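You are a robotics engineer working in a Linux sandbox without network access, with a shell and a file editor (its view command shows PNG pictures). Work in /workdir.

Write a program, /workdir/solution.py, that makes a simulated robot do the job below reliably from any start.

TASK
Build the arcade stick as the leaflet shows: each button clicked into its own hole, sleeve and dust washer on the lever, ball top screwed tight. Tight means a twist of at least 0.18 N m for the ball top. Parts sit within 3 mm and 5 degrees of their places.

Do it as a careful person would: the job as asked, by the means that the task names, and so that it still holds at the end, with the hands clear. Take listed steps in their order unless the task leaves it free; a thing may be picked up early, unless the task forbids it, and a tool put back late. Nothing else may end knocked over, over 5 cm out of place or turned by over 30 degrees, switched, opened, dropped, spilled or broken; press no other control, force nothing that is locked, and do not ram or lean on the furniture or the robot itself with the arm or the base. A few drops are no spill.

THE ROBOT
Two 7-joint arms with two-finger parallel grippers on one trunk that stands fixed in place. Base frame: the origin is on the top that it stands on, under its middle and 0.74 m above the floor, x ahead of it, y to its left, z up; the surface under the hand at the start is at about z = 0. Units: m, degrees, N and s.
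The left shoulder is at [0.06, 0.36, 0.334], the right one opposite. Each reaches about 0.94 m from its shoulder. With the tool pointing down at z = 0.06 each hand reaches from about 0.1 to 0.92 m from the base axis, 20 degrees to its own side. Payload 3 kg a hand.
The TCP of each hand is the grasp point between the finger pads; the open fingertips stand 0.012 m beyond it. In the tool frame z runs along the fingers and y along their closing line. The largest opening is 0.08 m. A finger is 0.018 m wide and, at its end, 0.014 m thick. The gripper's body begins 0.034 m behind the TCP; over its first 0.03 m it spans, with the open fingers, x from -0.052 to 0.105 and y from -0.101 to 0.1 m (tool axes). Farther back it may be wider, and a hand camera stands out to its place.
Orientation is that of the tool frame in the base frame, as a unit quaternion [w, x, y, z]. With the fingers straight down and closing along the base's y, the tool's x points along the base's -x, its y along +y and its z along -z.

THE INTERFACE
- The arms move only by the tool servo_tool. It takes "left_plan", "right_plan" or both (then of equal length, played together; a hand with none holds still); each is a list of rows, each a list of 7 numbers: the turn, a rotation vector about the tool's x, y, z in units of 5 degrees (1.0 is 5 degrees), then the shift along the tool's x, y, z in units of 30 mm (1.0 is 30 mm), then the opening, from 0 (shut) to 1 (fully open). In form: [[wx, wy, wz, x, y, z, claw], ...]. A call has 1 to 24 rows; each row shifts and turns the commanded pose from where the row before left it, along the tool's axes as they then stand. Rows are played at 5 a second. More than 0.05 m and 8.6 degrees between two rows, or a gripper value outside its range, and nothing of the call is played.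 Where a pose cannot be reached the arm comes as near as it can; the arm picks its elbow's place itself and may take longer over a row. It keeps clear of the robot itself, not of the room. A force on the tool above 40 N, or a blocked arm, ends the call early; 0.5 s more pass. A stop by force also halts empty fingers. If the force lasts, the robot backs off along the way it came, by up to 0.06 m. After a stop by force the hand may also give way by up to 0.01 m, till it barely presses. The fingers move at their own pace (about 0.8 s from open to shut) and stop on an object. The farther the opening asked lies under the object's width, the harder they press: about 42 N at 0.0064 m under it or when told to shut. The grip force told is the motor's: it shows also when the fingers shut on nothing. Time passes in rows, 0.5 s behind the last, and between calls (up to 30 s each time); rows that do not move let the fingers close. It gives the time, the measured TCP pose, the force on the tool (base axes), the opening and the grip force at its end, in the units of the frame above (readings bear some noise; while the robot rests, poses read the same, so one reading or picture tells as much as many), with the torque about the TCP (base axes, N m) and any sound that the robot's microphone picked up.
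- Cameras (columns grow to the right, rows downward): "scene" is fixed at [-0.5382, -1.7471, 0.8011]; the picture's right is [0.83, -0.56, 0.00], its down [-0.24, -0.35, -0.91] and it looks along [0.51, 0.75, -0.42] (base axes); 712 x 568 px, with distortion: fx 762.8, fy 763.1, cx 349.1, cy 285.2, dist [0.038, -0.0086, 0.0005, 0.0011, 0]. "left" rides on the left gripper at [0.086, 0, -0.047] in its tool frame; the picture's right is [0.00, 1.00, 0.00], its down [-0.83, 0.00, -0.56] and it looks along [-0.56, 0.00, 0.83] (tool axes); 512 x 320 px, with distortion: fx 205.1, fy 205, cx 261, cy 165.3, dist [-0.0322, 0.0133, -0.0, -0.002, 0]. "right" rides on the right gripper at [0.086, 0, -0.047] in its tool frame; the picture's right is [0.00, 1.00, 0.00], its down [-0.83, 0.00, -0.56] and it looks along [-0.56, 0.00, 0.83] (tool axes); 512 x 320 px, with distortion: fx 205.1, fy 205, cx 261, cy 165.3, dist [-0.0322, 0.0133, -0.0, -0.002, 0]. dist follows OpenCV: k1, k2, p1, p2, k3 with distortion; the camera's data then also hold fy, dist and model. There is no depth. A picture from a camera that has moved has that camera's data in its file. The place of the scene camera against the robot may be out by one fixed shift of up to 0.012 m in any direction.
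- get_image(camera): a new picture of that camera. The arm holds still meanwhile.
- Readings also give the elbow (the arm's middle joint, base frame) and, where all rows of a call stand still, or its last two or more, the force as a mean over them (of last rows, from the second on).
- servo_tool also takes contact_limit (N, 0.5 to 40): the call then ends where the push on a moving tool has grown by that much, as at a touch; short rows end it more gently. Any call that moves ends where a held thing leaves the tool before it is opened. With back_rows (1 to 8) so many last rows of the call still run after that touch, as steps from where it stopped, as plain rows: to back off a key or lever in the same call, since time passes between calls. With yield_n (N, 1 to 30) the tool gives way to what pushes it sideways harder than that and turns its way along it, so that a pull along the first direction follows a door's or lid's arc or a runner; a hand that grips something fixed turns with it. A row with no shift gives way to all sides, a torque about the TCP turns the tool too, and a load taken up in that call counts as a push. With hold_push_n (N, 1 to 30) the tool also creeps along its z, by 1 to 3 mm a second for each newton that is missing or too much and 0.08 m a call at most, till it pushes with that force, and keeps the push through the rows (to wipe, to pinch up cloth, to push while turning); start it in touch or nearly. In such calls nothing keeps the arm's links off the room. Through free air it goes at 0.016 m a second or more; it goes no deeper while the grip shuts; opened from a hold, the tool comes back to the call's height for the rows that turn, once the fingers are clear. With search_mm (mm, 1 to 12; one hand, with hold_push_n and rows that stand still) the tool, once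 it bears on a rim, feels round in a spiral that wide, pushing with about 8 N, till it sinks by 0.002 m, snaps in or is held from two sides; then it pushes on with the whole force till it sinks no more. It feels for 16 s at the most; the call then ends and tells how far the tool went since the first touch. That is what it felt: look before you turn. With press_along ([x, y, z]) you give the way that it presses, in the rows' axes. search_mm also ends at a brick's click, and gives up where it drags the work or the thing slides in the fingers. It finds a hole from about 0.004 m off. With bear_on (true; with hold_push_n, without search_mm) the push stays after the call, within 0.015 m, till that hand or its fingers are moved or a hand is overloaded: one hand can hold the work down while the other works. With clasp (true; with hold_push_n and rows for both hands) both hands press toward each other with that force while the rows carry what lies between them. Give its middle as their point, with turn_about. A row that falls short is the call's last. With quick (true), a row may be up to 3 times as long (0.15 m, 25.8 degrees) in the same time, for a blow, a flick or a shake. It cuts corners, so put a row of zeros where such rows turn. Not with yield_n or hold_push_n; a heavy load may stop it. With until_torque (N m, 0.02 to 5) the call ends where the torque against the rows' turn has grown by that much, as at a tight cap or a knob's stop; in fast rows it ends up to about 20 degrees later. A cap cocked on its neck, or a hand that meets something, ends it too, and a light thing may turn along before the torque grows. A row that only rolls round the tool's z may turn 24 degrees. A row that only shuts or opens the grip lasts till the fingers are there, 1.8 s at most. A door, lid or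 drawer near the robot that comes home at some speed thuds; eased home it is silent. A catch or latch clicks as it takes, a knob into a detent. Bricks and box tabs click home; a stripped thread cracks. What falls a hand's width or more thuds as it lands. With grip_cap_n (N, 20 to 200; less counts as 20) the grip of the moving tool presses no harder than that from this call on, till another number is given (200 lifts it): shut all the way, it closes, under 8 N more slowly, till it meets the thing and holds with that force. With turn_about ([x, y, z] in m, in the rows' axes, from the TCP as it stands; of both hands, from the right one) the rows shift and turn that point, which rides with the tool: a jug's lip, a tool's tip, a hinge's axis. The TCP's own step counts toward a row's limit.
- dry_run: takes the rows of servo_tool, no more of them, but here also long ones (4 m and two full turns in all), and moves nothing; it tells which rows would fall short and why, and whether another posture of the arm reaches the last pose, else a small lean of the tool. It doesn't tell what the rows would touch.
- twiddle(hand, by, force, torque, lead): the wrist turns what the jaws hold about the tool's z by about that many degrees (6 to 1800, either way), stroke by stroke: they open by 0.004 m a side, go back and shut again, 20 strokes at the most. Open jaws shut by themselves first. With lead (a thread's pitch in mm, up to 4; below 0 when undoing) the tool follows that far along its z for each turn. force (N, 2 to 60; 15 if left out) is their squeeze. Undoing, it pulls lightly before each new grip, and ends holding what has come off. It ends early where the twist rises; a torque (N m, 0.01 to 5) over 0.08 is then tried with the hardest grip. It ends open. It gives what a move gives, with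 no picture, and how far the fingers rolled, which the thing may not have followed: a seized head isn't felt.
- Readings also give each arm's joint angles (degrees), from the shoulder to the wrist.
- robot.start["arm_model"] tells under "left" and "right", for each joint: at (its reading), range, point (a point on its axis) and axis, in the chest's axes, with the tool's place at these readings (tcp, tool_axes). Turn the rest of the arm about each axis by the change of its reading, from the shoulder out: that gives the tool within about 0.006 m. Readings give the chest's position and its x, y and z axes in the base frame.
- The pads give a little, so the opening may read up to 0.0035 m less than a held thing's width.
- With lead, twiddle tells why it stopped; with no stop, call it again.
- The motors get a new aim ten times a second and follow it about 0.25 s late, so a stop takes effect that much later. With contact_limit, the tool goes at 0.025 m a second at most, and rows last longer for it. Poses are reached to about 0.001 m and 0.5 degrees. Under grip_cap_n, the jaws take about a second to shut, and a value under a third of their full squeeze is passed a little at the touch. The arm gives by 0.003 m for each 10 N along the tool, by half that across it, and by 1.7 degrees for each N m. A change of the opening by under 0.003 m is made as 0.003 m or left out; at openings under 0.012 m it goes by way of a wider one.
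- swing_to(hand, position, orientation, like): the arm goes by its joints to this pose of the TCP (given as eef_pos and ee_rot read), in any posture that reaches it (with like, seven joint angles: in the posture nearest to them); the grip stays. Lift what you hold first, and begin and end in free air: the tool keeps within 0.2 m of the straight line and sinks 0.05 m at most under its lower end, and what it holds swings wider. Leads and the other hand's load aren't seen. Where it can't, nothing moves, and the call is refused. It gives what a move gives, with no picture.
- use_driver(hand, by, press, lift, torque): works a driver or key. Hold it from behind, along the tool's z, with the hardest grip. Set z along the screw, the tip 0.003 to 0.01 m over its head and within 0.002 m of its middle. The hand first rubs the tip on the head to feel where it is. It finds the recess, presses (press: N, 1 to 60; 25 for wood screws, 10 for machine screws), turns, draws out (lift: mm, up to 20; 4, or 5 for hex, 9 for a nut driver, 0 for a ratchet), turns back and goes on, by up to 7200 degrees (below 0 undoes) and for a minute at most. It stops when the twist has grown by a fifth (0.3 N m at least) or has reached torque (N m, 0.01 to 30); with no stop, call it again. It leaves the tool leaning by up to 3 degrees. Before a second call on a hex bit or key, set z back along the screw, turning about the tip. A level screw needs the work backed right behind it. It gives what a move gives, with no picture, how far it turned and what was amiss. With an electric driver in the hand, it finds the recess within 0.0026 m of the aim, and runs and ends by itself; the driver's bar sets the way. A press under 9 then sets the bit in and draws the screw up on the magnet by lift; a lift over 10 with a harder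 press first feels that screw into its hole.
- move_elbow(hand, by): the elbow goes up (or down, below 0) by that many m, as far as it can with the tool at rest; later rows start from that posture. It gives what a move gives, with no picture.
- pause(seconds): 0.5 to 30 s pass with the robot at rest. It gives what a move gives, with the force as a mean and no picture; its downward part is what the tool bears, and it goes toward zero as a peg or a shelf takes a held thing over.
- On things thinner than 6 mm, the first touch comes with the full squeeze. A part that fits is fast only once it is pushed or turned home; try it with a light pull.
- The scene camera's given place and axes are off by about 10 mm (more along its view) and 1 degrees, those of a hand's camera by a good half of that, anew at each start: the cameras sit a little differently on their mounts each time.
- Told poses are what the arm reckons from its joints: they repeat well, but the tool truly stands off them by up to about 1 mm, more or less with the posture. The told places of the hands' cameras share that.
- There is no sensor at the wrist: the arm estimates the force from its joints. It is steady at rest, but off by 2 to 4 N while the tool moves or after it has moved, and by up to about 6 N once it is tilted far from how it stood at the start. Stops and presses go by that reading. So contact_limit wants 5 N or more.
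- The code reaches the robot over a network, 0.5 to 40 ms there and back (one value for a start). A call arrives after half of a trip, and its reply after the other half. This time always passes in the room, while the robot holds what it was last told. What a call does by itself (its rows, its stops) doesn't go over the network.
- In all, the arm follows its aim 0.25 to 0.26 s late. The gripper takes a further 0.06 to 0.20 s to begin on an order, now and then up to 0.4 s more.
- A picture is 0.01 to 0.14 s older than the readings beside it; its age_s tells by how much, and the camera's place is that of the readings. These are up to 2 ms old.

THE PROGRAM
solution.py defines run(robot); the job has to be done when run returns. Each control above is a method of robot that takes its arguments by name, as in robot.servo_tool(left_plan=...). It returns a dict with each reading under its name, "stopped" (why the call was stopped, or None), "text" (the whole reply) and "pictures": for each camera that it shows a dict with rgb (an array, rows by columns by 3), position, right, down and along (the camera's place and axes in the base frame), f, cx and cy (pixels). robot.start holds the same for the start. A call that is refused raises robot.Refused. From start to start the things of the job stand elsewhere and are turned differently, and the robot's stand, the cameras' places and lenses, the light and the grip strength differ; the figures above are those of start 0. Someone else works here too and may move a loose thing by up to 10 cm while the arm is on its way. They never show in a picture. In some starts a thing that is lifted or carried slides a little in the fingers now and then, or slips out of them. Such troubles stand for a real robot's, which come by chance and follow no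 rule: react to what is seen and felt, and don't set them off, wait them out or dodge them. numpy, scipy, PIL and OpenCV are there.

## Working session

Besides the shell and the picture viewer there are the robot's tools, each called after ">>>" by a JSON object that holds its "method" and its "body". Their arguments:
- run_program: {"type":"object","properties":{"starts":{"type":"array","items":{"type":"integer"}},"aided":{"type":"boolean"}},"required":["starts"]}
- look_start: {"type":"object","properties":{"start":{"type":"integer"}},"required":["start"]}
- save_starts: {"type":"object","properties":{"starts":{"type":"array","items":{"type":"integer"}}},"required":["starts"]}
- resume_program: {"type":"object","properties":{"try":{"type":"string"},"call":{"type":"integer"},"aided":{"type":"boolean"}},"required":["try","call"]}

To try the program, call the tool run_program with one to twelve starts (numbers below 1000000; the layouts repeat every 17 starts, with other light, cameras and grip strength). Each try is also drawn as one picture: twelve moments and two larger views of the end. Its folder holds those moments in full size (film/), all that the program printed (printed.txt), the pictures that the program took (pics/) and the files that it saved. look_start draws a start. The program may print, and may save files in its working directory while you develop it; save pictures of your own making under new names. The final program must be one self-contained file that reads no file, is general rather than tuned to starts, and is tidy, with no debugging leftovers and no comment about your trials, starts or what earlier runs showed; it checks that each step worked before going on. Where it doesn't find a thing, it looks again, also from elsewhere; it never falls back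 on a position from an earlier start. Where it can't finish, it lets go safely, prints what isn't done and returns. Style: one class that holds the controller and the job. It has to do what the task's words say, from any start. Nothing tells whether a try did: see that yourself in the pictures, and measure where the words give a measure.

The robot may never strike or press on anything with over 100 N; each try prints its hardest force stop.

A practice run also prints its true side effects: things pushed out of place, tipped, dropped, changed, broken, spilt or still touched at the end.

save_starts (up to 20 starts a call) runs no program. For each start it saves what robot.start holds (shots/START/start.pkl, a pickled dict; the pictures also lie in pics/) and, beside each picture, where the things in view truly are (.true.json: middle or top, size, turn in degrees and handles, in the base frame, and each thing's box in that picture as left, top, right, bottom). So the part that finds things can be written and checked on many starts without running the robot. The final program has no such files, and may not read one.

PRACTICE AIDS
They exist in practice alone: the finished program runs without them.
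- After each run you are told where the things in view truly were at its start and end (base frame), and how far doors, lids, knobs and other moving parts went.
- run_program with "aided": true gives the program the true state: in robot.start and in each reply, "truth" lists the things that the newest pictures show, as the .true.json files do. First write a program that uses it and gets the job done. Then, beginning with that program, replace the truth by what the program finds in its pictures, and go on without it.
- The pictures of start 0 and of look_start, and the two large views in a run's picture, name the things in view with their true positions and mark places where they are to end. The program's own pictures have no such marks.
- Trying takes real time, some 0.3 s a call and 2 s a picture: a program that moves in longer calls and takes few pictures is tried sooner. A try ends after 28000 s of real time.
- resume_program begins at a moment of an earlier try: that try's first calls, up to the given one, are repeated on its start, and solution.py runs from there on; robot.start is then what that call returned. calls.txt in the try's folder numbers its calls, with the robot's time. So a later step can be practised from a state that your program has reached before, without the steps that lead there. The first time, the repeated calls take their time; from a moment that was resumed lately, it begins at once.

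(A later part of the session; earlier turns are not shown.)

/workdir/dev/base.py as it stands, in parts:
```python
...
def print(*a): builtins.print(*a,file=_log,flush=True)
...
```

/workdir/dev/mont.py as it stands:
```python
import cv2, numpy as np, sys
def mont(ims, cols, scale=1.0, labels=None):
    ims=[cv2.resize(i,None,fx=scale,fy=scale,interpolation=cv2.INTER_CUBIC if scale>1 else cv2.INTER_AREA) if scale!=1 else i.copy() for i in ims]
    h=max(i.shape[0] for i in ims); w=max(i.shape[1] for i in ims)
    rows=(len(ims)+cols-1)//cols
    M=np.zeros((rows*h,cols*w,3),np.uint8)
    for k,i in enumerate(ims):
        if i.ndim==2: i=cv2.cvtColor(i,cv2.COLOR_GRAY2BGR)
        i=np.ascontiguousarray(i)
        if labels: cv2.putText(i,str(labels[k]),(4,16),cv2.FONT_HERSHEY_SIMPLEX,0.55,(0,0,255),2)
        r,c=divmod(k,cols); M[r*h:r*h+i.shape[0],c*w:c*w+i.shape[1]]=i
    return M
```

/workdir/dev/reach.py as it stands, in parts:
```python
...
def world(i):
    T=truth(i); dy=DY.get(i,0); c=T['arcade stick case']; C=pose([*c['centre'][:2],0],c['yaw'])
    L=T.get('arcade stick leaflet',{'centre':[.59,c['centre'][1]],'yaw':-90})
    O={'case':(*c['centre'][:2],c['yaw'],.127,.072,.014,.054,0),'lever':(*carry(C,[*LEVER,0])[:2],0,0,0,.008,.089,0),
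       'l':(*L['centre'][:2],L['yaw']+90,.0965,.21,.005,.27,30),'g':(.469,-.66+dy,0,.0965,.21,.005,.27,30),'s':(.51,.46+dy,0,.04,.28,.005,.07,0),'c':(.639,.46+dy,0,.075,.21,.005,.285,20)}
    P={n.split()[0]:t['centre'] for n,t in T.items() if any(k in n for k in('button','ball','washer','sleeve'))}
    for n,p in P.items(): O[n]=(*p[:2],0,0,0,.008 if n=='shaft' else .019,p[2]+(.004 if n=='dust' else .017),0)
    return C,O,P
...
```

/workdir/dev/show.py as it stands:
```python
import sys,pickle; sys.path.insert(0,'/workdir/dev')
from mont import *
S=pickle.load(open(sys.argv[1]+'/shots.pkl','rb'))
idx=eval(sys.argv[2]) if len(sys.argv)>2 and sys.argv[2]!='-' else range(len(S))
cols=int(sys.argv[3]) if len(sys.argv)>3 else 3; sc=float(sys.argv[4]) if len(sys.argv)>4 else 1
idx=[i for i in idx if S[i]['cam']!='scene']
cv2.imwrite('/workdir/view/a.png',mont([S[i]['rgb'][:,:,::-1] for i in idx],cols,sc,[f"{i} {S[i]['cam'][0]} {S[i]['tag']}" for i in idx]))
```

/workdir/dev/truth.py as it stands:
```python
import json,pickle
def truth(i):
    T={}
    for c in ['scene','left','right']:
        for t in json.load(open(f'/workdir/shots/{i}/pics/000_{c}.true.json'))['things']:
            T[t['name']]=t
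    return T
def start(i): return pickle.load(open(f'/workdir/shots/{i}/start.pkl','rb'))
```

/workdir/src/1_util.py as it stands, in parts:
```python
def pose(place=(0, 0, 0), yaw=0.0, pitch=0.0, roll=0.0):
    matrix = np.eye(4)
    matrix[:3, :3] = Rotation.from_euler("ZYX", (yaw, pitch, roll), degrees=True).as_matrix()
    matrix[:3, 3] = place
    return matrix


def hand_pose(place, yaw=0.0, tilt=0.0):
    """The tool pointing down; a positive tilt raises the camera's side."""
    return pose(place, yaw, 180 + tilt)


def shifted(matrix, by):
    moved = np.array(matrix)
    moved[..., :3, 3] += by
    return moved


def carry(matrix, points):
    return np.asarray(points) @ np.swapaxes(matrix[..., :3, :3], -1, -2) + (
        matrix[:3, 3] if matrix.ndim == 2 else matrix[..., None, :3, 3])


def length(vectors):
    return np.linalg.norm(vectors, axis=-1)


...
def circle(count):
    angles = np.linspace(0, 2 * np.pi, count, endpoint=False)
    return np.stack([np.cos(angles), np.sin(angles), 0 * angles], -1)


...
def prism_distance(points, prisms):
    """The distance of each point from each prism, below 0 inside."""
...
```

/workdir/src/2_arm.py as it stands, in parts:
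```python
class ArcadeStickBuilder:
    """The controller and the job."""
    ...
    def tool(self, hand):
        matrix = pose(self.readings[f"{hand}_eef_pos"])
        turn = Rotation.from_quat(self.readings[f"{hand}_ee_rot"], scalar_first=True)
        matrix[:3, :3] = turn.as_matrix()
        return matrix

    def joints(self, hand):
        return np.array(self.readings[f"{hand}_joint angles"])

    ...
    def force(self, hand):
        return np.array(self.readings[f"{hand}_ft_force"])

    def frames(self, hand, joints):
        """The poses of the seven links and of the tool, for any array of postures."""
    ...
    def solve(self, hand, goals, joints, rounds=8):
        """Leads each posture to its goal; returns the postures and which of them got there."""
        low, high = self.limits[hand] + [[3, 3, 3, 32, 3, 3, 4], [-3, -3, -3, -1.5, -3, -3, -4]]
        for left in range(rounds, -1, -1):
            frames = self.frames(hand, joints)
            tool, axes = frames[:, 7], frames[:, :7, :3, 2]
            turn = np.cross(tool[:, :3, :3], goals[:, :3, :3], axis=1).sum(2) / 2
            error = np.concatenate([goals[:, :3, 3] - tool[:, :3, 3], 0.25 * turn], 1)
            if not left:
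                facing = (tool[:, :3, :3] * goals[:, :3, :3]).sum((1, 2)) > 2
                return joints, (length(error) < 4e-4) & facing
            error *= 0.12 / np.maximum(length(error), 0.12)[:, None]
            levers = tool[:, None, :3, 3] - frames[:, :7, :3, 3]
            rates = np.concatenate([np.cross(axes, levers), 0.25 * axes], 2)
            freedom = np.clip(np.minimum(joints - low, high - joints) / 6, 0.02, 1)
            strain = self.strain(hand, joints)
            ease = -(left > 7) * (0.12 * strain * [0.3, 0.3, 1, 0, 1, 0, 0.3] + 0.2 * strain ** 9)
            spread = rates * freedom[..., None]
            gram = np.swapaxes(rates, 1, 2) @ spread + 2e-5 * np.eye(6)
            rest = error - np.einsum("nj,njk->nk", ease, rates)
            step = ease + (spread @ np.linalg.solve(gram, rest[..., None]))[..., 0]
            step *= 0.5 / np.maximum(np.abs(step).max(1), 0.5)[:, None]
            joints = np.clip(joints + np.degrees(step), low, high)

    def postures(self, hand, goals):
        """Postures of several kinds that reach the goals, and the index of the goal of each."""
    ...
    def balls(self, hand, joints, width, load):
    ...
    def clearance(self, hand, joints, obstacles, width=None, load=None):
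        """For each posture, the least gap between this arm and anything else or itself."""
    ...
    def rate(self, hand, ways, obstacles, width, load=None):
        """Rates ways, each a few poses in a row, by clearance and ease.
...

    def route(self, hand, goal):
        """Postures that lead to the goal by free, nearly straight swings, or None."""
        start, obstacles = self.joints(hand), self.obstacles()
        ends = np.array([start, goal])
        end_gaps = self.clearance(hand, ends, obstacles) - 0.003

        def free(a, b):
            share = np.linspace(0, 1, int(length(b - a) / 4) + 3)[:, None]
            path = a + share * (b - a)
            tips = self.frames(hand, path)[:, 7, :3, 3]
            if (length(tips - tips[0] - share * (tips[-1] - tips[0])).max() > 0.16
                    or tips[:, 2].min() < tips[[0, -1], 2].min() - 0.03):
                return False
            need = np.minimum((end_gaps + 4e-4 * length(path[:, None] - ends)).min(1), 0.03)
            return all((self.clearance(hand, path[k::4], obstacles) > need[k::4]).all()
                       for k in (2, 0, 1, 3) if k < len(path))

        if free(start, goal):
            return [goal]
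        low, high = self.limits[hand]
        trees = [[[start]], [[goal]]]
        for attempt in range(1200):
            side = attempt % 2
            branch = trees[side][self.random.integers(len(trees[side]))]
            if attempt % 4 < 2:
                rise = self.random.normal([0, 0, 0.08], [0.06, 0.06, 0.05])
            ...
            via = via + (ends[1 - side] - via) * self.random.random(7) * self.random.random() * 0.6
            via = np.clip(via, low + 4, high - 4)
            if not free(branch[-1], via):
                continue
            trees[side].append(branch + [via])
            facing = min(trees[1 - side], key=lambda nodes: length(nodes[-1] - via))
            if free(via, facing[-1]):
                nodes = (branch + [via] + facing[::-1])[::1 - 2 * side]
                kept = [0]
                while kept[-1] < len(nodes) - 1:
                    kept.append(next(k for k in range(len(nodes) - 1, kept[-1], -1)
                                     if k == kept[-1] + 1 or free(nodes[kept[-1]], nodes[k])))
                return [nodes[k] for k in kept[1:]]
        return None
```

View /workdir/start0/pics/000_scene.png

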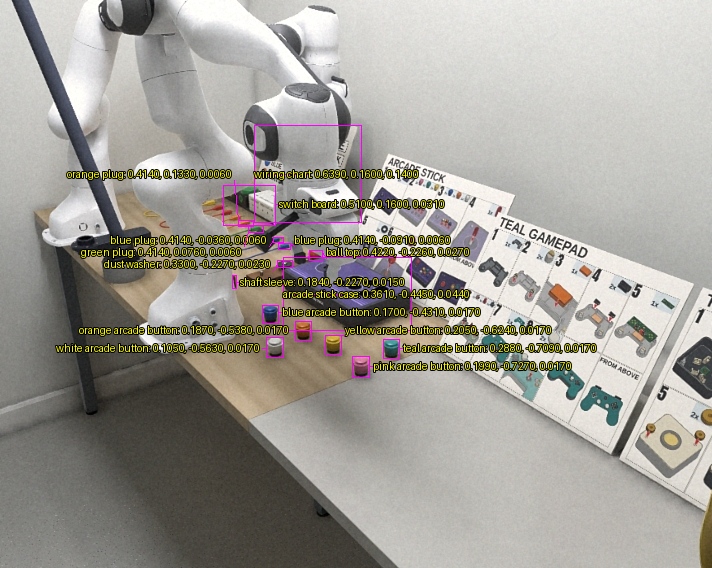

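```bash
cd /workdir && python3 -c "
import sys; sys.path.insert(0,'dev')
from truth import *
s=start(2)
for k,v in s.items():
    if k not in('pictures','text','arm_model'): print(k,v)
print(s['arm_model'])
print({k:v for k,v in s['pictures']['left'].items() if k!='rgb'})
for t in truth(2).values(): print(t)
" | cut -c1-1800; ls view | head -50; ls runs/008_start2
```

```text
stopped None
time 0.0
left_eef_pos [0.4852, -0.0156, 0.2936]
left_ee_rot [0.0, -0.001, 1.0, 0.0]
left_ft_force [0.0, 0.0, 0.0]
left_ft_torque [0.0, 0.0, 0.0]
left_gripper_width 0.08
left_grip_force 0.1
left_joint angles [37.1, 5.5, 4.5, 117.6, -0.5, 56.9, 41.9]
left_elbow [0.1451, 0.2871, 0.641]
right_eef_pos [0.4047, -0.501, 0.3269]
right_ee_rot [0.0, 0.0, 1.0, 0.0]
right_ft_force [0.0, 0.0, 0.0]
right_ft_torque [0.0, 0.0, 0.0]
right_gripper_width 0.08
right_grip_force 0.0
right_joint angles [-22.4, -30.9, 0.1, 149.8, 0.1, 61.1, -22.3]
right_elbow [-0.024, -0.3251, 0.6481]
chest position [-0.0, 0.0001, 0.334]
chest axes [[1.0, 0.0004, 0.0], [-0.0004, 1.0, 0.0], [0.0, 0.0, 1.0]]
{'left': {'at': [37.07, 5.47, 4.51, 117.58, -0.51, 56.93, 41.88], 'range': [[-164.0, 164.0], [-99.0, 99.0], [-164.0, 164.0], [6.0, 174.0], [-164.0, 164.0], [-33.0, 179.0], [-209.0, 119.0]], 'point': [[0.06, 0.36, 0.0], [0.06, 0.36, 0.0], [0.084, 0.3418, 0.3146], [0.1454, 0.2873, 0.3068], [0.4193, 0.0431, 0.1666], [0.4193, 0.0431, 0.1666], [0.4849, -0.0156, 0.0597]], 'axis': [[0.0, 0.0, -1.0], [0.6028, 0.7979, 0.0], [-0.076, 0.0575, -0.9954], [0.6634, 0.7482, -0.0075], [-0.6246, 0.5592, 0.5451], [0.667, 0.745, -0.0001], [-0.0005, 0.0005, 1.0]], 'slides': [False, False, False, False, False, False, False], 'tcp': [0.4849, -0.0157, -0.0403], 'tool_axes': [[-1.0, -0.0007, -0.0005], [-0.0007, 1.0, -0.0005], [0.0005, -0.0005, -1.0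]]}, 'right': {'at': [-22.39, -30.88, 0.12, 149.82, 0.08, 61.08, -22.32], 'range': [[-164.0, 164.0], [-99.0, 99.0], [-164.0, 164.0], [6.0, 174.0], [-164.0, 164.0], [-33.0, 179.0], [-209.0, 119.0]], 'point': [[0.06, -0.36, 0.0], [0.06, -0.36, 0.0], [-0.09, -0.2982, 0.2712], [-0.0244, -0.325, 0.3136], [0.3234, -0.4677, 0.2], [0.3234, -0.4677, 0.2], [0.4048, -0.5011, 0.093]], 'axis': [[0.0, 0.0, 1.0], [0.3809, 0.9246, 0.0], [-0.4746, 0.1955, 0.8582], [0.3792, 0.9253, -0.0011], [0.8096, -0.3324, -0.4838], [0.3798, 0.9251, 0.0001], [-0.0003, 0.0002, -1.0]], 'slides': [False, False, False, False, False, False, False], 'tcp': [0.4048, -0.5011, -0.007], 'tool_axes': [[-1.0, 0.0, 0.0003], [0.0, 1.0, 0.0002], [-0.0003, 0.0002, -1.0]]}}
{'position': array([ 0.3987, -0.0151,  0.3419]), 'right': array([-1.0e-04,  1.0e+00,  1.1e-03]), 'down': array([ 8.264e-01, -5.000e-04,  5.631e-01]), 'along': array([ 0.5631,  0.001 , -0.8264]), 'f': 205.1, 'cx': 261.0, 'cy': 165.3, 'fy': 205.0, 'dist': array([-0.0322,  0.0133, -0.    , -0.002 ,  0.    ]), 'model': 'radial', 'age_s': 0.018}
{'name': 'arcade stick case', 'centre': [0.35, -0.147, 0.044], 'size': [0.28, 0.17, 0.088], 'yaw': -87.0, 'tilt': 0, 'foot_top_z': [0.0, 0.088], 'box': [379, -4, 531, 116]}
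{'name': 'shaft sleeve', 'centre': [0.354, 0.024, 0.015], 'size': [0.014, 0.014, 0.03], 'yaw': -176.0, 'tilt': 0, 'foot_top_z': [0.0, 0.03]}
{'name': 'dust washer', 'centre': [0.281, 0.086, 0.023], 'size': [0.038, 0.038, 0.002], 'yaw': 89.0, 'tilt': 0, 'foot_top_z': [0.022, 0.024]}
{'name': 'orange arcade button', 'centre': [0.167, -0.045, 0.017], 'size': [0.034, 0.034, 0.033], 'yaw': -52.0, 'tilt': 0, 'foot_top_z': [0.0, 0.033]}
{'name': 'pink arcade button', 'centre': [0.344, -0.341, 0.017], 'size': [0.034, 0.034, 0.033], 'yaw': -83.0, 'tilt': 0, 'foot_top_z': [0.0, 0.033], 'box': [349, 34, 377, 60]}
{'name': 'white arcade button', 'centre': [0.2, -0.241, 0.017], 'size': [0.034, 0.034, 0.033], 'yaw': 173.0, 'tilt': 0, 'foot_top_z': [0.0, 0.033]}
{'name': 'teal arcade button', 'centre': [0.215, -0.295, 0.017], 'size': [0.034, 0.034, 0.033], 'yaw': 77.0, 'tilt': 0, 'foot_top_z': [0.0, 0.033]}
{'name': 'blue arcade button', 'centre': [0.25, -0.409, 0.017], 'size': [0.034, 0.034, 0.033], 'yaw': -58.0, 'tilt': 0, 'foot_top_z': [0.0, 0.033]}
{'name': 'yellow arcade button', 'centre': [0.435, -0.336, 0.017], 'size': [0.034, 0.034, 0.033], 'yaw': 170.0, 'tilt': 0, 'foot_top_z': [0.0, 0.033], 'box': [342, 96, 364, 117]}
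{'name': 'ball top', 'centre': [0.234, 0.168, 0.017], 'size': [0.035, 0.035, 0.034], 'yaw': 137.0, 'tilt': 0, 'foot_top_z': [0.0, 0.034]}
{'name': 'arcade stick leaflet', 'centre': [0.606, -0.164, 0.133], 'size': [0.42, 0.193, 0.265], 'yaw': -83.0, 'tilt': 0, 'foot_top_z': [0.0, 0.265], 'box': [312, 127, 531, 335]}
{'name': 'gamepad leaflet', 'centre': [0.469, -0.66, 0.133], 'size': [0.42, 0.193, 0.265], 'yaw': -90.0, 'tilt': 0, 'foot_top_z': [0.0, 0.265], 'box': [-11, 66, 308, 276]}
{'name': 'peg block', 'centre': [0.281, 0.086, 0.014], 'size': [0.06, 0.19, 0.027], 'yaw': -91.0, 'tilt': 0, 'foot_top_z': [0.0, 0.027]}
{'name': 'blue plug', 'centre': [0.414, 0.264, 0.006], 'size': [0.012, 0.012, 0.05], 'yaw': 90.0, 'tilt': 90, 'foot_top_z': [0.0, 0.012]}
{'name': 'blue lead', 'centre': [0.294, 0.236, 0.003], 'corners': [[0.218, 0.259, 0.002], [0.217, 0.219, 0.002], [0.391, 0.209, 0.006], [0.391, 0.264, 0.006]], 'top_z': 0.006}
a.png
scenes0.png
scenes1.png
scenes2.png
calls.txt
film
film.png
log.txt
pics
printed.txt
shots.pkl
solution.py
```

```bash
cd /workdir && cat > /tmp/t1.py <<'E'
import sys; sys.path.insert(0,'/workdir/dev')
from reach import *
np.set_printoptions(suppress=True,precision=3,linewidth=200)
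b=ArcadeStickBuilder(SimpleNamespace(start=start(2)))
for h in HANDS: print(b.frames(h,b.joints(h))[7], b.tool(h))
C,O,P=world(2)
g=hand_pose([.344,-.341,.1])
print(g, hand_pose([0,0,0],0,30))
q,i=b.postures('right',g[None]); print(q)
print(b.clearance('right',q,list(O.values())))
c,r=b.balls('right',q,.05,np.zeros((0,4)))
print((prism_distance(c[:,10:],STAND+list(O.values()))[0]-r[10:,None]).min(0))
E
python3 /tmp/t1.py | head -50
```

```text
[[-1.    -0.001  0.     0.485]
 [-0.001  1.    -0.    -0.016]
 [-0.    -0.    -1.     0.293]
 [ 0.     0.     0.     1.   ]] [[-1.    -0.002  0.     0.485]
 [-0.002  1.     0.    -0.016]
 [-0.     0.    -1.     0.294]
 [ 0.     0.     0.     1.   ]]
[[-1.     0.001  0.     0.405]
 [ 0.001  1.     0.001 -0.501]
 [-0.     0.001 -1.     0.327]
 [ 0.     0.     0.     1.   ]] [[-1.     0.     0.     0.405]
 [ 0.     1.     0.    -0.501]
 [ 0.     0.    -1.     0.327]
 [ 0.     0.     0.     1.   ]]
[[-1.     0.     0.     0.344]
 [ 0.     1.     0.    -0.341]
 [-0.     0.    -1.     0.1  ]
 [ 0.     0.     0.     1.   ]] [[-0.866  0.    -0.5    0.   ]
 [ 0.     1.     0.     0.   ]
 [ 0.5    0.    -0.866  0.   ]
 [ 0.     0.     0.     1.   ]]
[]
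[]Traceback (most recent call last):
  File "/tmp/t1.py", line 12, in <module>
    print((prism_distance(c[:,10:],STAND+list(O.values()))[0]-r[10:,None]).min(0))
           ~~~~~~~~~~~~~~~~~~~~~~~~~~~~~~~~~~~~~~~~~~~~~~~^^^
IndexError: index 0 is out of bounds for axis 0 with size 0
```

```bash
cd /workdir && sed -i 's/tool, axes = frames\[:, 7\], frames\[:, :7, :3, 2\]/tool, axes = frames[:, 7], frames[:, :7, :3, 2] * JOINT_SIGN[hand][:, None]/' src/2_arm.py && python3 /tmp/t1.py | tail -8 && time python3 dev/reach.py | head -60
```

```text
 [ 0.5    0.    -0.866  0.   ]
 [ 0.     0.     0.     1.   ]]
[[ -54.79   -24.771   77.613  171.503   61.408   27.78   -36.753]
 [ -49.623   20.514   64.246  149.286  137.748  -27.996 -128.143]
 [ -55.976  -26.687   79.399  171.187   63.663   29.51   -38.175]
 [  62.867  -25.469  -78.302  171.384  -62.259   28.41    44.908]]
[ 0.034  0.034  0.034 -0.013]
[0.131 0.105 0.146 0.196 0.567 0.55  0.547 0.57  0.366 0.334 0.089 0.037 0.168 0.183 0.066 0.433 0.476 0.275 0.328 0.256 0.054 0.134 0.11  0.091 0.087 0.411]
0 orange [0.187, -0.538] l inf (-180, 0) n0 r 2.8 (-30, 12) n80 [-112.  -69.   97.  172.   82.   72.  -69.] route 2 0.0
0 white [0.105, -0.563] l inf (-180, 0) n0 r 2.5 (-75, 36) n89 [-68.   4.  -8. 162.  -1.  51.  -1.] route 1 0.0
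0 blue [0.17, -0.431] l 5.2 (15, 24) n3 r 4.9 (0, 36) n13 [-82. -66. 103. 171.  64.  79. -61.] route 2 0.0
1 shaft [0.447, -0.222] l 1.7 (0, 0) n7 r 1.8 (0, 0) n7 [57. 45. -1. 90.  1. 45. 56.] route 2 0.0
1 orange [0.196, -0.423] l 4.5 (15, 24) n4 r 4.4 (15, 12) n19 [ -62.   15.   61.  166.  137.  -24. -154.] route 4 0.0
1 pink [0.243, -0.49] l 4.7 (90, 36) n2 r 2.2 (-45, 24) n123 [-20.  -3. -18. 169.   3.  38.   4.] route 1 0.0
1 teal [0.169, -0.211] l 2.1 (-15, 12) n36 r 4.7 (0, 12) n36 [ 70.  31.   7. 115.  11.  41.  52.] route 2 0.0
1 blue [0.152, -0.512] l inf (-180, 0) n0 r 2.8 (-90, 36) n57 [-64.  -1.  -6. 169.  16.  47.   6.] route 1 0.0
2 white [0.2, -0.241] l 2.7 (-15, 12) n32 r 5.4 (-15, 12) n30 [ 69.  36.   6. 106.  10.  45.  52.] route 2 0.0
2 teal [0.215, -0.295] l 2.9 (60, 12) n24 r 4.5 (60, 12) n21 [ 97.  41. -23. 104.  42.  35. 106.] route 2 0.0
3 shaft [0.197, -0.401] l inf (-180, 0) n0 r 7.7 (30, 12) n4 [ -46.   13.   57.  168.  137.  -22. -157.] route 2 0.1
3 pink [0.203, -0.596] l inf (-180, 0) n0 r 1.8 (45, 0) n101 [  -6.   24.  -65.  153. -126.  -27.   15.] route 3 0.0
3 white [0.208, -0.474] l inf (-180, 0) n0 r 5.7 (0, 12) n23 [ -70.   18.   52.  159.  139.  -28. -159.] route 2 0.0
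3 teal [0.14, -0.632] l inf (-180, 0) n0 r 1.6 (-75, 12) n142 [-67.  -2.  -7. 167.   0.  26.   1.] route 1 0.0
4 shaft [0.446, -0.096] l 1.7 (0, 0) n3 r 1.7 (0, 0) n3 [ 50.  31.  -1. 117.   1.  33.  49.] route 2 0.0
4 teal [0.199, -0.24] l 3.6 (45, 12) n20 r 5.6 (45, 12) n19 [ 83.  32.  -7. 116.  30.  29.  96.] route 2 0.0
4 yellow [0.441, -0.383] l 3.2 (-60, -12) n12 r 2.1 (-90, -12) n20 [ 58.  12. -55. 159.  -8.  15. 101.] route 2 0.0
6 yellow [0.392, -0.389] l 2.1 (-30, -12) n34 r 1.8 (75, 12) n43 [ -1.   2.  -4. 163. -36.  20. -45.] route 2 0.0
6 ball [0.519, 0.081] l 3.5 (75, 24) n8 r 3.3 (75, 24) n8 [ 49.  50.  -1.  80. -10.  72. -22.] route 2 0.2
7 shaft [0.083, -0.042] l 4.2 (150, -24) n8 r 4.8 (30, 48) n9 [  63.   16.   17.  143.   21.   40. -149.] route 2 0.0
7 orange [0.212, -0.248] l 2.4 (45, 12) n38 r 4.5 (45, 12) n39 [ 82.  33.  -7. 114.  29.  30.  96.] route 2 0.0
7 yellow [0.576, -0.38] l inf (-180, 0) n0 r 4.3 (105, 0) n1 [  -4.   21.    2.  134.   -2.   25. -106.] route 2 0.4
8 pink [0.411, -0.408] l 6.0 (-45, -24) n3 r 4.2 (75, 24) n4 [  6.   7.  -7. 156. -46.  32. -34.] route 3 0.0
9 orange [0.198, -0.354] l 2.5 (-135, -12) n11 r 4.1 (-135, -12) n18 [ 69.  47.  10.  89.   5.  38. -63.] route 2 0.0
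9 yellow [0.517, -0.337] l 4.7 (165, 48) n2 r 1.5 (-90, 0) n9 [ 14.  15. -10. 145.   7.  21.  88.] route 2 0.1
10 shaft [0.568, -0.221] l inf (-180, 0) n0 r inf (-180, 0) n0 [0. 0. 0. 0. 0. 0. 0.] route None 0.0
10 orange [0.247, -0.511] l inf (-180, 0) n0 r 2.6 (15, 0) n29 [-100.   22.   76.  161.  119.  -25. -162.] route 3 0.0
10 pink [0.252, -0.591] l inf (-180, 0) n0 r 1.5 (-90, 12) n118 [-48.  -0.  -4. 166.  18.  25.  22.] route 1 0.0
10 white [0.18, -0.509] l inf (-180, 0) n0 r 3.2 (60, -12) n56 [ -40.   12.  -38.  162. -137.  -23.    1.] route 3 0.0
10 teal [0.094, -0.561] l inf (-180, 0) n0 r 2.5 (-105, 36) n76 [-66.   3. -22. 164.  14.  50.   4.] route 1 0.0
11 dust [0.322, -0.226] l 1.8 (-105, 0) n49 r 2.5 (75, 12) n51 [ 63.  37.   4. 106.  -3.  38. -37.] route 3 0.1
11 orange [0.162, -0.416] l 5.4 (15, 48) n3 r 4.8 (-15, 48) n4 [-18.   4.  -3. 169.  -6.  55.  -1.] route 1 0.0
11 blue [0.227, -0.526] l inf (-180, 0) n0 r 2.4 (30, 0) n60 [-109.   24.   79.  163.  116.  -26. -179.] route 2 0.1
12 orange [0.532, -0.352] l inf (-180, 0) n0 r 1.8 (-75, 0) n1 [  7.  16.  -6. 142.   4.  22.  73.] route 3 0.4
12 ball [0.439, 0.144] l 2.4 (-150, 24) n22 r 2.1 (-150, 24) n20 [  69.   34.  -17.  124.  -27.    2. -127.] route 2 0.0
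13 shaft [0.189, -0.479] l inf (-180, 0) n0 r 4.5 (0, 12) n21 [ -74.   17.   53.  162.  136.  -26. -158.] route 3 0.0
13 yellow [0.356, -0.632] l inf (-180, 0) n0 r 1.7 (45, 0) n63 [-40.   9.  -2. 155.   1.  16. -89.] route 2 0.0
13 ball [0.411, -0.131] l 1.6 (-135, 24) n45 r 2.1 (165, 12) n44 [ 66.  36.  -6. 108. -27.  46. -53.] route 2 0.0
14 orange [0.219, -0.314] l 2.1 (75, 12) n25 r 4.2 (75, 12) n22 [  43.   48.   35.  101.  -36.   32. -189.] route 2 0.0
14 white [0.251, -0.45] l 2.0 (90, 24) n17 r 2.4 (-30, 24) n98 [  60.   62.   21.   72.  -22.   27. -185.] route 2 0.0
14 teal [0.448, -0.387] l 7.7 (150, 48) n1 r 4.9 (-60, 0) n3 [ -0.   7.  -3. 158.   2.  15.  55.] route 2 0.0
14 yellow [0.209, -0.227] l 2.6 (-60, 0) n47 r 4.3 (-150, 12) n29 [ 73.  31.   2. 115.  -2.  34.  17.] route 3 0.0
15 white [0.208, -0.316] l 2.7 (-165, -12) n21 r 5.0 (-165, -12) n13 [ 65.  45.  12.  92.   5.  44. -96.] route 2 0.0
15 teal [0.556, -0.363] l inf (-180, 0) n0 r inf (-180, 0) n0 [0. 0. 0. 0. 0. 0. 0.] route None 0.0
15 yellow [0.473, -0.383] l inf (-180, 0) n0 r 3.7 (-90, 0) n3 [  5.  10.  -8. 153.   4.  17.  84.] route 2 0.2
16 orange [0.193, -0.361] l 6.9 (60, 24) n1 r 7.8 (-45, 12) n3 [ 84.  45.  -7.  95.  46.  29. 101.] route 2 0.1
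16 pink [0.176, -0.258] l 2.6 (-15, 12) n20 r 5.5 (-15, 12) n9 [ 71.  37.   6. 103.  10.  46.  54.] route 3 0.0
16 teal [0.134, -0.628] l inf (-180, 0) n0 r 1.7 (-75, 12) n150 [-68.  -3.  -7. 168.  -1.  26.   1.] route 1 0.0
16 blue [0.388, -0.6] l inf (-180, 0) n0 r 2.4 (90, 24) n30 [-20.  10. -17. 153. -80.  17. -48.] route 2 0.1
1.8741419315338135
real	0m31.980s
user	0m28.915s
sys	0m2.647s
```

```bash
cd /workdir && cat > dev/lay.py <<'E'
import sys; sys.path.insert(0,'/workdir/dev')
from reach import *
from mont import mont
ims=[]
ids=eval(sys.argv[1])
for i in ids:
    im=np.full((340,520,3),255,np.uint8); f=lambda p:(int(160-p[1]*420),int(320-p[0]*420))
    for n,t in truth(i).items():
        if 'size' in t:
            a,b=np.array(t['size'][:2])/2; M=pose(t['centre'],t['yaw'])
            pts=np.array([f(p) for p in carry(M,[[a,b,0],[a,-b,0],[-a,-b,0],[-a,b,0]])])
            cv2.polylines(im,[pts],True,(0,0,0)); cv2.putText(im,n[:5],f(t['centre']),0,.35,(200,0,0))
    for y in(-.36,.36): cv2.circle(im,f((.06,y)),30,(0,150,0))
    ims.append(im)
cv2.imwrite('/workdir/view/a.png',mont(ims,3,1,ids))
E
python3 dev/lay.py "[7,10,12,15,14,9]"; python3 -c "
import sys; sys.path.insert(0,'dev')
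from truth import *
for i in range(17):
  T=truth(i); print(i,[(k[:8],T[k]['centre'][:2],T[k]['yaw']) for k in T if 'leaflet' in k])
"
```

```text
0 []
1 [('arcade s', [0.582, -0.217], -90.0), ('gamepad ', [0.469, -0.76], -90.0)]
2 [('arcade s', [0.606, -0.164], -83.0), ('gamepad ', [0.469, -0.66], -90.0)]
3 [('arcade s', [0.611, -0.4], -87.0)]
4 [('gamepad ', [0.469, -0.66], -90.0), ('arcade s', [0.574, -0.062], -90.0)]
5 [('arcade s', [0.603, -0.172], -95.0), ('gamepad ', [0.469, -0.66], -90.0)]
6 [('gamepad ', [0.469, -0.66], -90.0), ('arcade s', [0.592, -0.2], -87.0)]
7 [('arcade s', [0.567, -0.096], -89.0), ('gamepad ', [0.469, -0.66], -90.0)]
8 [('arcade s', [0.58, -0.145], -95.0), ('gamepad ', [0.469, -0.66], -90.0)]
9 [('arcade s', [0.613, -0.075], -91.0), ('gamepad ', [0.469, -0.66], -90.0)]
10 []
11 []
12 [('arcade s', [0.588, -0.071], -87.0), ('gamepad ', [0.469, -0.66], -90.0)]
13 [('arcade s', [0.569, -0.392], -93.0)]
14 [('arcade s', [0.59, -0.093], -97.0), ('gamepad ', [0.469, -0.66], -90.0)]
15 [('arcade s', [0.584, -0.106], -88.0), ('gamepad ', [0.469, -0.66], -90.0)]
16 [('arcade s', [0.605, -0.282], -95.0)]
```

View /workdir/view/a.png

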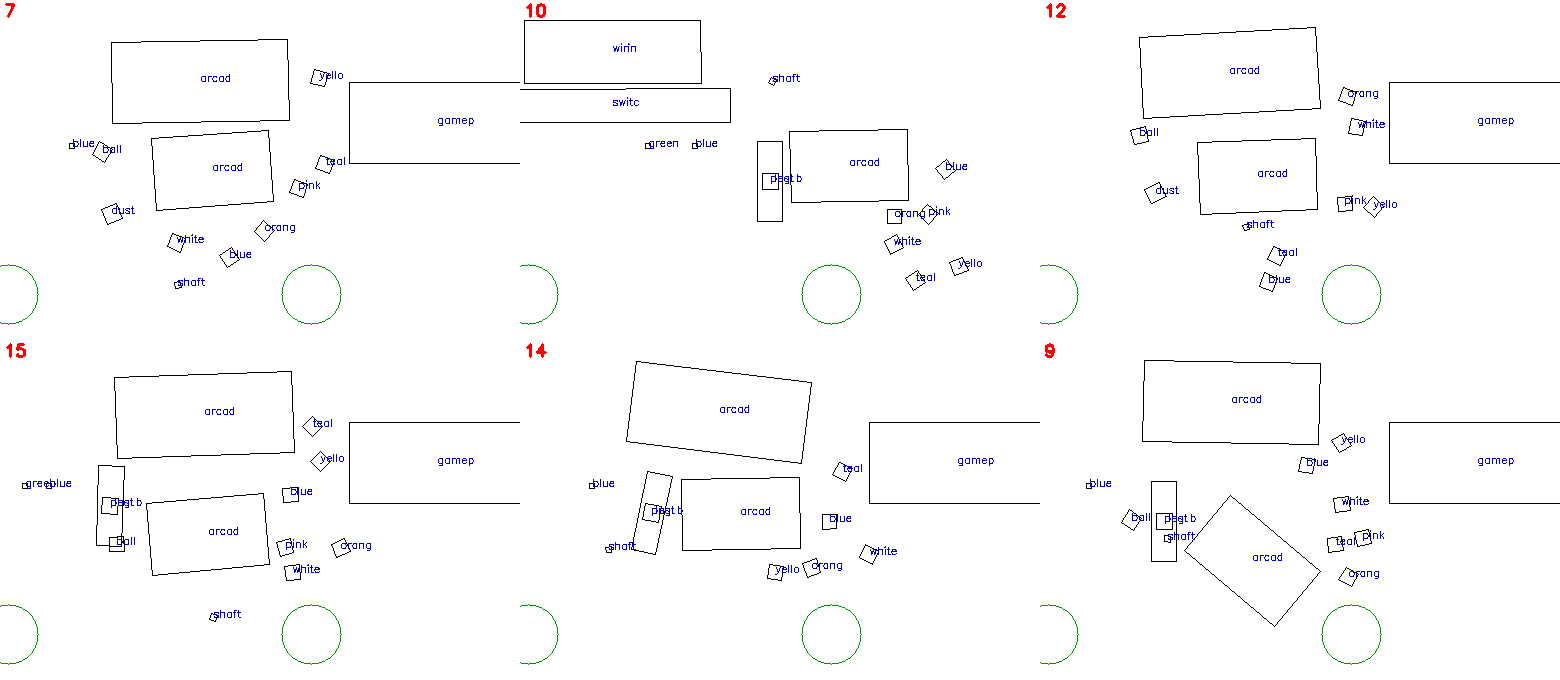

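```bash
cd /workdir && python3 - <<'E'
import pickle
for r in ['004','005','006','007','008']:
    S=pickle.load(open(f'runs/{r}_start2/shots.pkl','rb')); print(r,[(i,s['cam'][0],s['tag']) for i,s in enumerate(S)])
E
python3 dev/show.py runs/004_start2 "range(0,9)" 3 1
```

```text
004 [(0, 'r', 'top'), (1, 'r', 'case'), (2, 'r', 'case'), (3, 'r', 'holes'), (4, 'r', 'case'), (5, 'r', 'case'), (6, 'r', 'lever'), (7, 'r', 'lever'), (8, 'r', 'button'), (9, 'l', 'block'), (10, 'l', 'block'), (11, 'l', 'block'), (12, 's', '')]
005 [(0, 'l', 'hand'), (1, 'l', 'hand'), (2, 'l', 'hand'), (3, 'l', 'hand'), (4, 'r', 'w'), (5, 'l', 'hand'), (6, 'r', 'w'), (7, 'l', 'hand'), (8, 'l', 'hand')]
006 [(0, 'r', 'pre'), (1, 'r', 'at'), (2, 'r', 'shut'), (3, 'r', 'held'), (4, 'l', 'btn'), (5, 'l', 'btn'), (6, 'r', 'over'), (7, 'r', 'in'), (8, 'r', 'rel'), (9, 'r', 'pressed'), (10, 'l', 'lever'), (11, 'l', 'lever')]
007 [(0, 'l', 'pre'), (1, 'l', 'shut'), (2, 'l', 'over'), (3, 'l', 'on'), (4, 'l', 'rel'), (5, 'l', 'pre'), (6, 'l', 'shut'), (7, 'l', 'over'), (8, 'l', 'on'), (9, 'l', 'rel'), (10, 'l', 'pre'), (11, 'l', 'shut'), (12, 'l', 'over'), (13, 'l', 'on'), (14, 'l', 'tw'), (15, 'l', 'tw'), (16, 'l', 'tw'), (17, 'l', 'end')]
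008 [(0, 'l', 'pre'), (1, 'l', 'shut'), (2, 'l', 'over'), (3, 'l', 'on'), (4, 'l', 'rel'), (5, 'l', 'pre'), (6, 'l', 'shut'), (7, 'l', 'over'), (8, 'l', 'on'), (9, 'l', 'rel'), (10, 'l', 'pre'), (11, 'l', 'shut'), (12, 'l', 'over'), (13, 'l', 'on'), (14, 'l', 's'), (15, 'l', 't'), (16, 'l', 'p'), (17, 'l', 'p'), (18, 'l', 'tw'), (19, 'l', 'tw'), (20, 'l', 'tw'), (21, 'l', 'end')]
```

View /workdir/view/a.png

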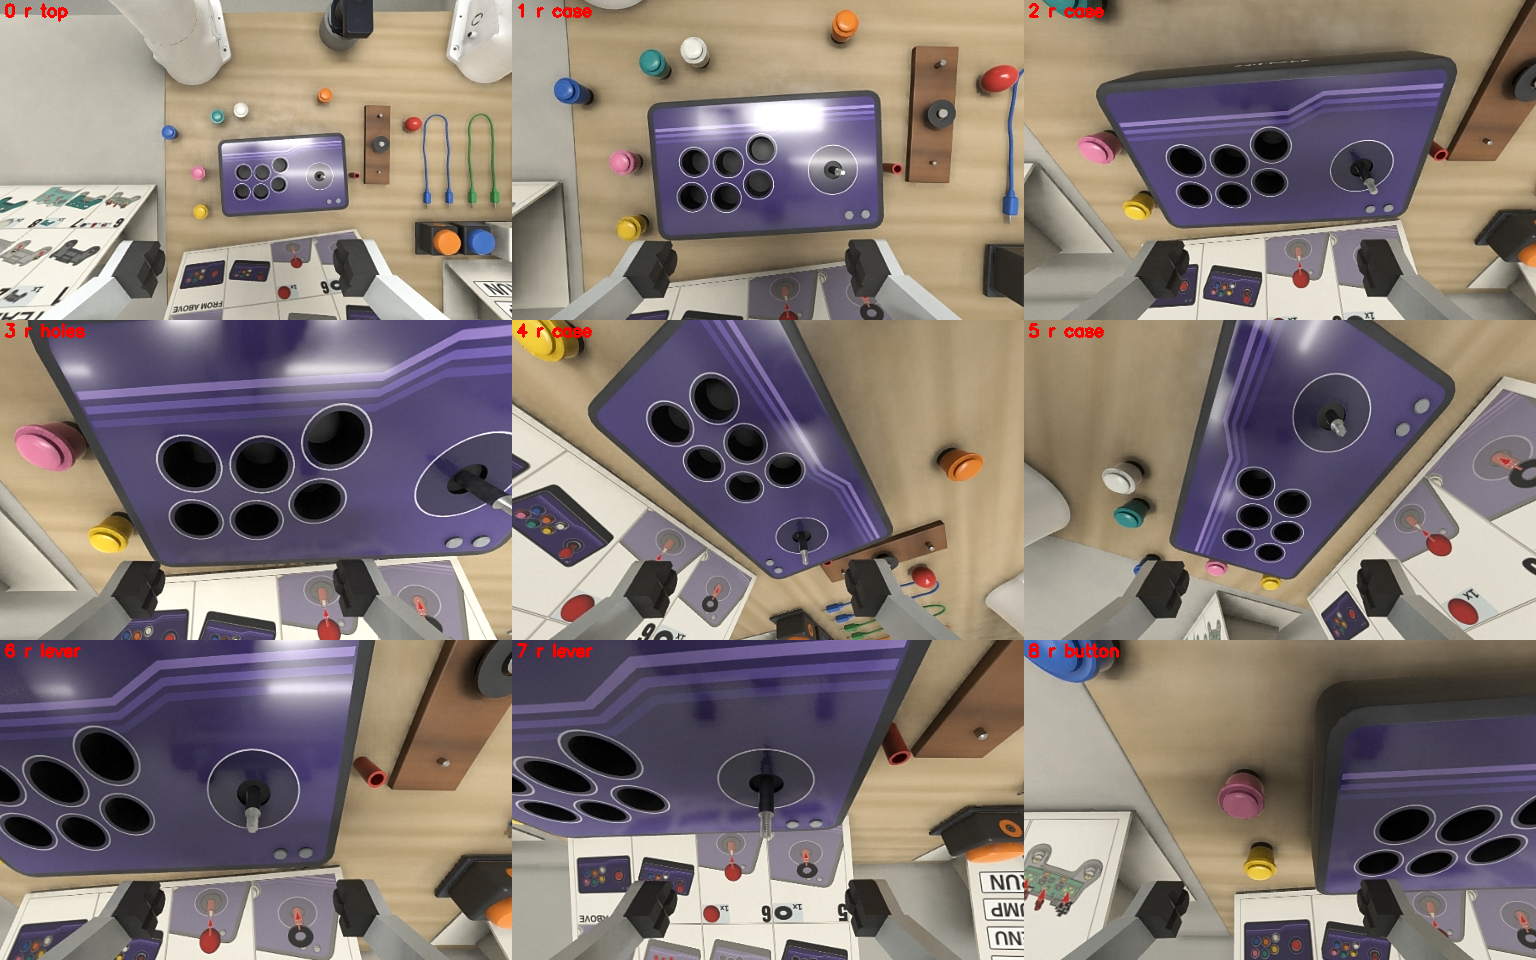

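```bash
cd /workdir && cat > src/3_move.py <<'E'
    # Motion

    def act(self, control, **arguments):
        reply = getattr(self.robot, control)(**arguments)
        self.readings.update(reply)
        self.sounds.append(str(reply.get("heard", "")))
        return reply

    def glide(self, hand, *goals, pace=0.03, **options):
        """Leads the tool straight from pose to pose; returns why it stopped early, or None."""
        rows, now = [], self.tool(hand)
        for goal in goals:
            turn = Rotation.from_matrix(now[:3, :3].T @ goal[:3, :3]).as_rotvec(degrees=True)
            shift = now[:3, :3].T @ (goal[:3, 3] - now[:3, 3])
            count = int(max(length(shift) / pace, length(turn) / 7)) + 1
            for k in range(count):
                along = Rotation.from_rotvec(-turn * k / count, degrees=True).apply(shift)
                rows.append(np.r_[turn / count / 5, along / count / 0.03, 0])
            now = goal
        return self.play(hand, rows, **options)

    def play(self, hand, rows, **options):
        rows = np.array(rows, float)
        rows[:, 6] = self.opening[hand] / OPENING
        for first in range(0, len(rows), 24):
            plan = {f"{hand}_plan": rows[first:first + 24].tolist()}
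            stopped = self.act("servo_tool", **plan, **options)["stopped"]
            if stopped:
                return stopped
        return None

    def move(self, hand, *goals, pace=0.03, within=0.004):
        """Glides through free air and corrects until the tool is that near to the last goal."""
        stopped = self.glide(hand, *goals, pace=pace)
        for _ in range(3):
            miss = length(self.tool(hand)[:3, 3] - goals[-1][:3, 3])
            if stopped or miss > 0.01:
                raise RuntimeError(f"the {hand} arm was held up ({stopped or 'out of reach'})")
            if miss < within:
                return
            stopped = self.glide(hand, goals[-1], pace=pace)

    def grip(self, hand, opening):
        self.opening[hand] = opening
        self.play(hand, np.zeros((2, 7)))

    def swing(self, hand, goal):
        """Takes the arm to a posture, round whatever is in the way."""
        for attempt in range(4):
            if np.abs(goal - self.joints(hand)).max() < 1:
                return
            try:
                for joints in self.route(hand, goal, direct=not attempt):
                    tool = self.frames(hand, joints)[7]
                    turn = Rotation.from_matrix(tool[:3, :3]).as_quat(scalar_first=True)
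                    reply = self.act("swing_to", hand=hand, position=tool[:3, 3].tolist(),
                                     orientation=turn.tolist(), like=joints.tolist())
                    if reply["stopped"]:
                        raise RuntimeError(f"the {hand} arm was held up ({reply['stopped']})")
                return
            except self.robot.Refused:
                continue
        raise RuntimeError(f"the {hand} arm finds no way")

    def park(self, hand):
        self.swing(hand, PARKED)

E
python3 - <<'E'
import re
s=open('/workdir/src/2_arm.py').read()
s=s.replace('''    def route(self, hand, goal):
        """Postures that lead to the goal by free, nearly straight swings, or None."""''','''    def route(self, hand, goal, direct=True):
        """Postures that lead to the goal by free, nearly straight swings."""''')
s=s.replace("        if free(start, goal):","        if direct and free(start, goal):")
s=s.replace('''                kept = [0]
                while''','''                kept = [0] if direct else [0, 1]
                while''')
s=s.replace('''                return [nodes[k] for k in kept[1:]]
        return None
''','''                return [nodes[k] for k in kept[1:]]
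        raise RuntimeError(f"the {hand} arm finds no way")
''')
open('/workdir/src/2_arm.py','w').write(s)
E
cat > src/4_see.py <<'E'
    # Pictures

    def picture(self, hand):
        shot = self.act("get_image", camera=hand)["pictures"][hand]
        told = pose(shot["position"])
        told[:3, :3] = np.transpose([shot["right"], shot["down"], shot["along"]])
        lens = np.array([[shot["f"], 0, shot["cx"]], [0, shot.get("fy", shot["f"]), shot["cy"]],
                         [0, 0, 1]])
        return SimpleNamespace(
            hand=hand, rgb=np.asarray(shot["rgb"]), told=told, lens=lens,
            distortion=np.array(shot.get("dist", np.zeros(5)), float), tool=self.tool(hand),
            width=self.width(hand), joints={side: self.joints(side) for side in HANDS})

    def look(self, hand, target, distance, yaw=0, tilt=LENS_TILT):
        """Takes a picture of the target from as near to that side as the arm can come."""
        options = list(product((0, 20, -20, 45, -45, 75, -75, 120, -120, 180),
                               (0, -15, 15, -30), (0, 0.05, 0.12)))
        ways = []
        for turn, lean, back in options:
            tool = hand_pose((0, 0, 0), yaw + turn, tilt + lean)
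            aim = tool @ pose(LENS, 0, -LENS_TILT) @ [0.08 * distance, 0, distance + back, 1]
            ways.append([shifted(tool, target - aim[:3])])
        costs, joints = self.rate(hand, ways, self.obstacles(), None, self.load[hand])
        costs += np.abs(options) @ [1 / 40, 1 / 25, 10] + length(joints - self.joints(hand)) / 200
        if not np.isfinite(costs.min()):
            raise RuntimeError(f"the {hand} camera can't be brought there")
        self.swing(hand, joints[costs.argmin()])
        return self.picture(hand)

E
cat > dev/hook.py <<'E'


# ---------------- development hooks ----------------
import pickle as _pk, time as _tm, traceback as _tb
np.set_printoptions(suppress=True, precision=4, linewidth=220)
_log = open("log.txt", "w")
def log(*a): print(*a, file=_log, flush=True)
_B = ArcadeStickBuilder
_act, _pic = _B.act, _B.picture
_B.ncall = 0; _B.npic = 0
def _act2(self, control, **k):
    self.ncall += 1
    try:
        r = _act(self, control, **k)
    except self.robot.Refused as e:
        log("  REFUSED", control, str(e)[:200]); raise
    if control != "get_image":
        h = k.get("hand") or ("left" if "left_plan" in k else "right")
        ex = {a: v for a, v in r.items() if not a.startswith(("left_", "right_", "chest", "left joints", "right joints")) and a not in ("time", "text", "pictures", "truth") and v}
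        op = {a: v for a, v in k.items() if a not in ("hand", "position", "orientation", "like") and "plan" not in a}
        if control == "swing_to": op = "dq %.0f" % np.abs(self.joints(h) - k["like"]).max(), self.joints(h).round().tolist()
        log(f"  #{self.ncall} t={r.get('time', 0):.1f} {control[:5]} {h[0]} n{len(k.get(h + '_plan', []))}", self.tool(h)[:3, 3], "w", self.width(h), "F", self.force(h), "T", self.readings[h + "_ft_torque"], op or "", ex or "")
    return r
def _pic2(self, hand):
    v = _pic(self, hand)
    v.truth = self.readings.get("truth"); v.n = self.npic; self.npic += 1
    v.tag = "/".join(f.name for f in _tb.extract_stack()[-4:-1])
    d = {k: getattr(v, k) for k in ("hand", "rgb", "told", "lens", "distortion", "tool", "width", "joints", "truth", "n", "tag")}
    d["state"] = _pk.dumps({k: getattr(self, k, None) for k in ("mount", "case", "parts", "done", "scenery", "boards", "white", "held", "load")})
    with open("views.pkl", "ab") as f: _pk.dump(d, f)
    log(f"  #{self.ncall} PIC {v.n} {hand} {v.tag}")
    return v
_B.act, _B.picture = _act2, _pic2
E
cat > dev/e5.py <<'E'
_B.obstacles=lambda s:s.scenery
def run(robot):
    b=ArcadeStickBuilder(robot)
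    for h in HANDS:
        t=b.tool(h); b.move(h,shifted(t,[0,0,max(.40-t[2,3],.01)]))
    for h in HANDS:
        try: b.park(h)
        except RuntimeError as e: log('ERR',e)
    def look(*a):
        try: return b.look(a[0],np.array(a[1]),*a[2:])
        except RuntimeError as e: log('ERR',e)
    v=look('right',[.33,-.3,0],.5,0,30)
    c=[t for t in v.truth if t['name']=='arcade stick case'][0]['centre']; y=c[1]; c=[c[0],y,PANEL]
    for h,s in(('right',-1),('left',1)):
        look(h,[.25,y+s*.2,0],.42,0,34)
        look(h,[.48,y+s*.2,0],.5,0,10)
        look(h,[.48,y+s*.22,0],.48,-s*90,34)
        look(h,c,.25,-70,10)
        look(h,c,.27,0,30)
        look(h,c,.25,70,10)
        look(h,c,.25,0,-5)
        b.park(h)
    print('time',b.readings['time'])
E
cat > dev/build.sh <<'E'
#!/bin/bash
# usage: build.sh [extra dev files]; none -> clean final program
cd /workdir; cat src/*.py "$@" > solution.py; python3 -m py_compile solution.py && wc -l solution.py
E
chmod +x dev/build.sh; dev/build.sh dev/hook.py dev/e5.py
```

```text
490 solution.py
```

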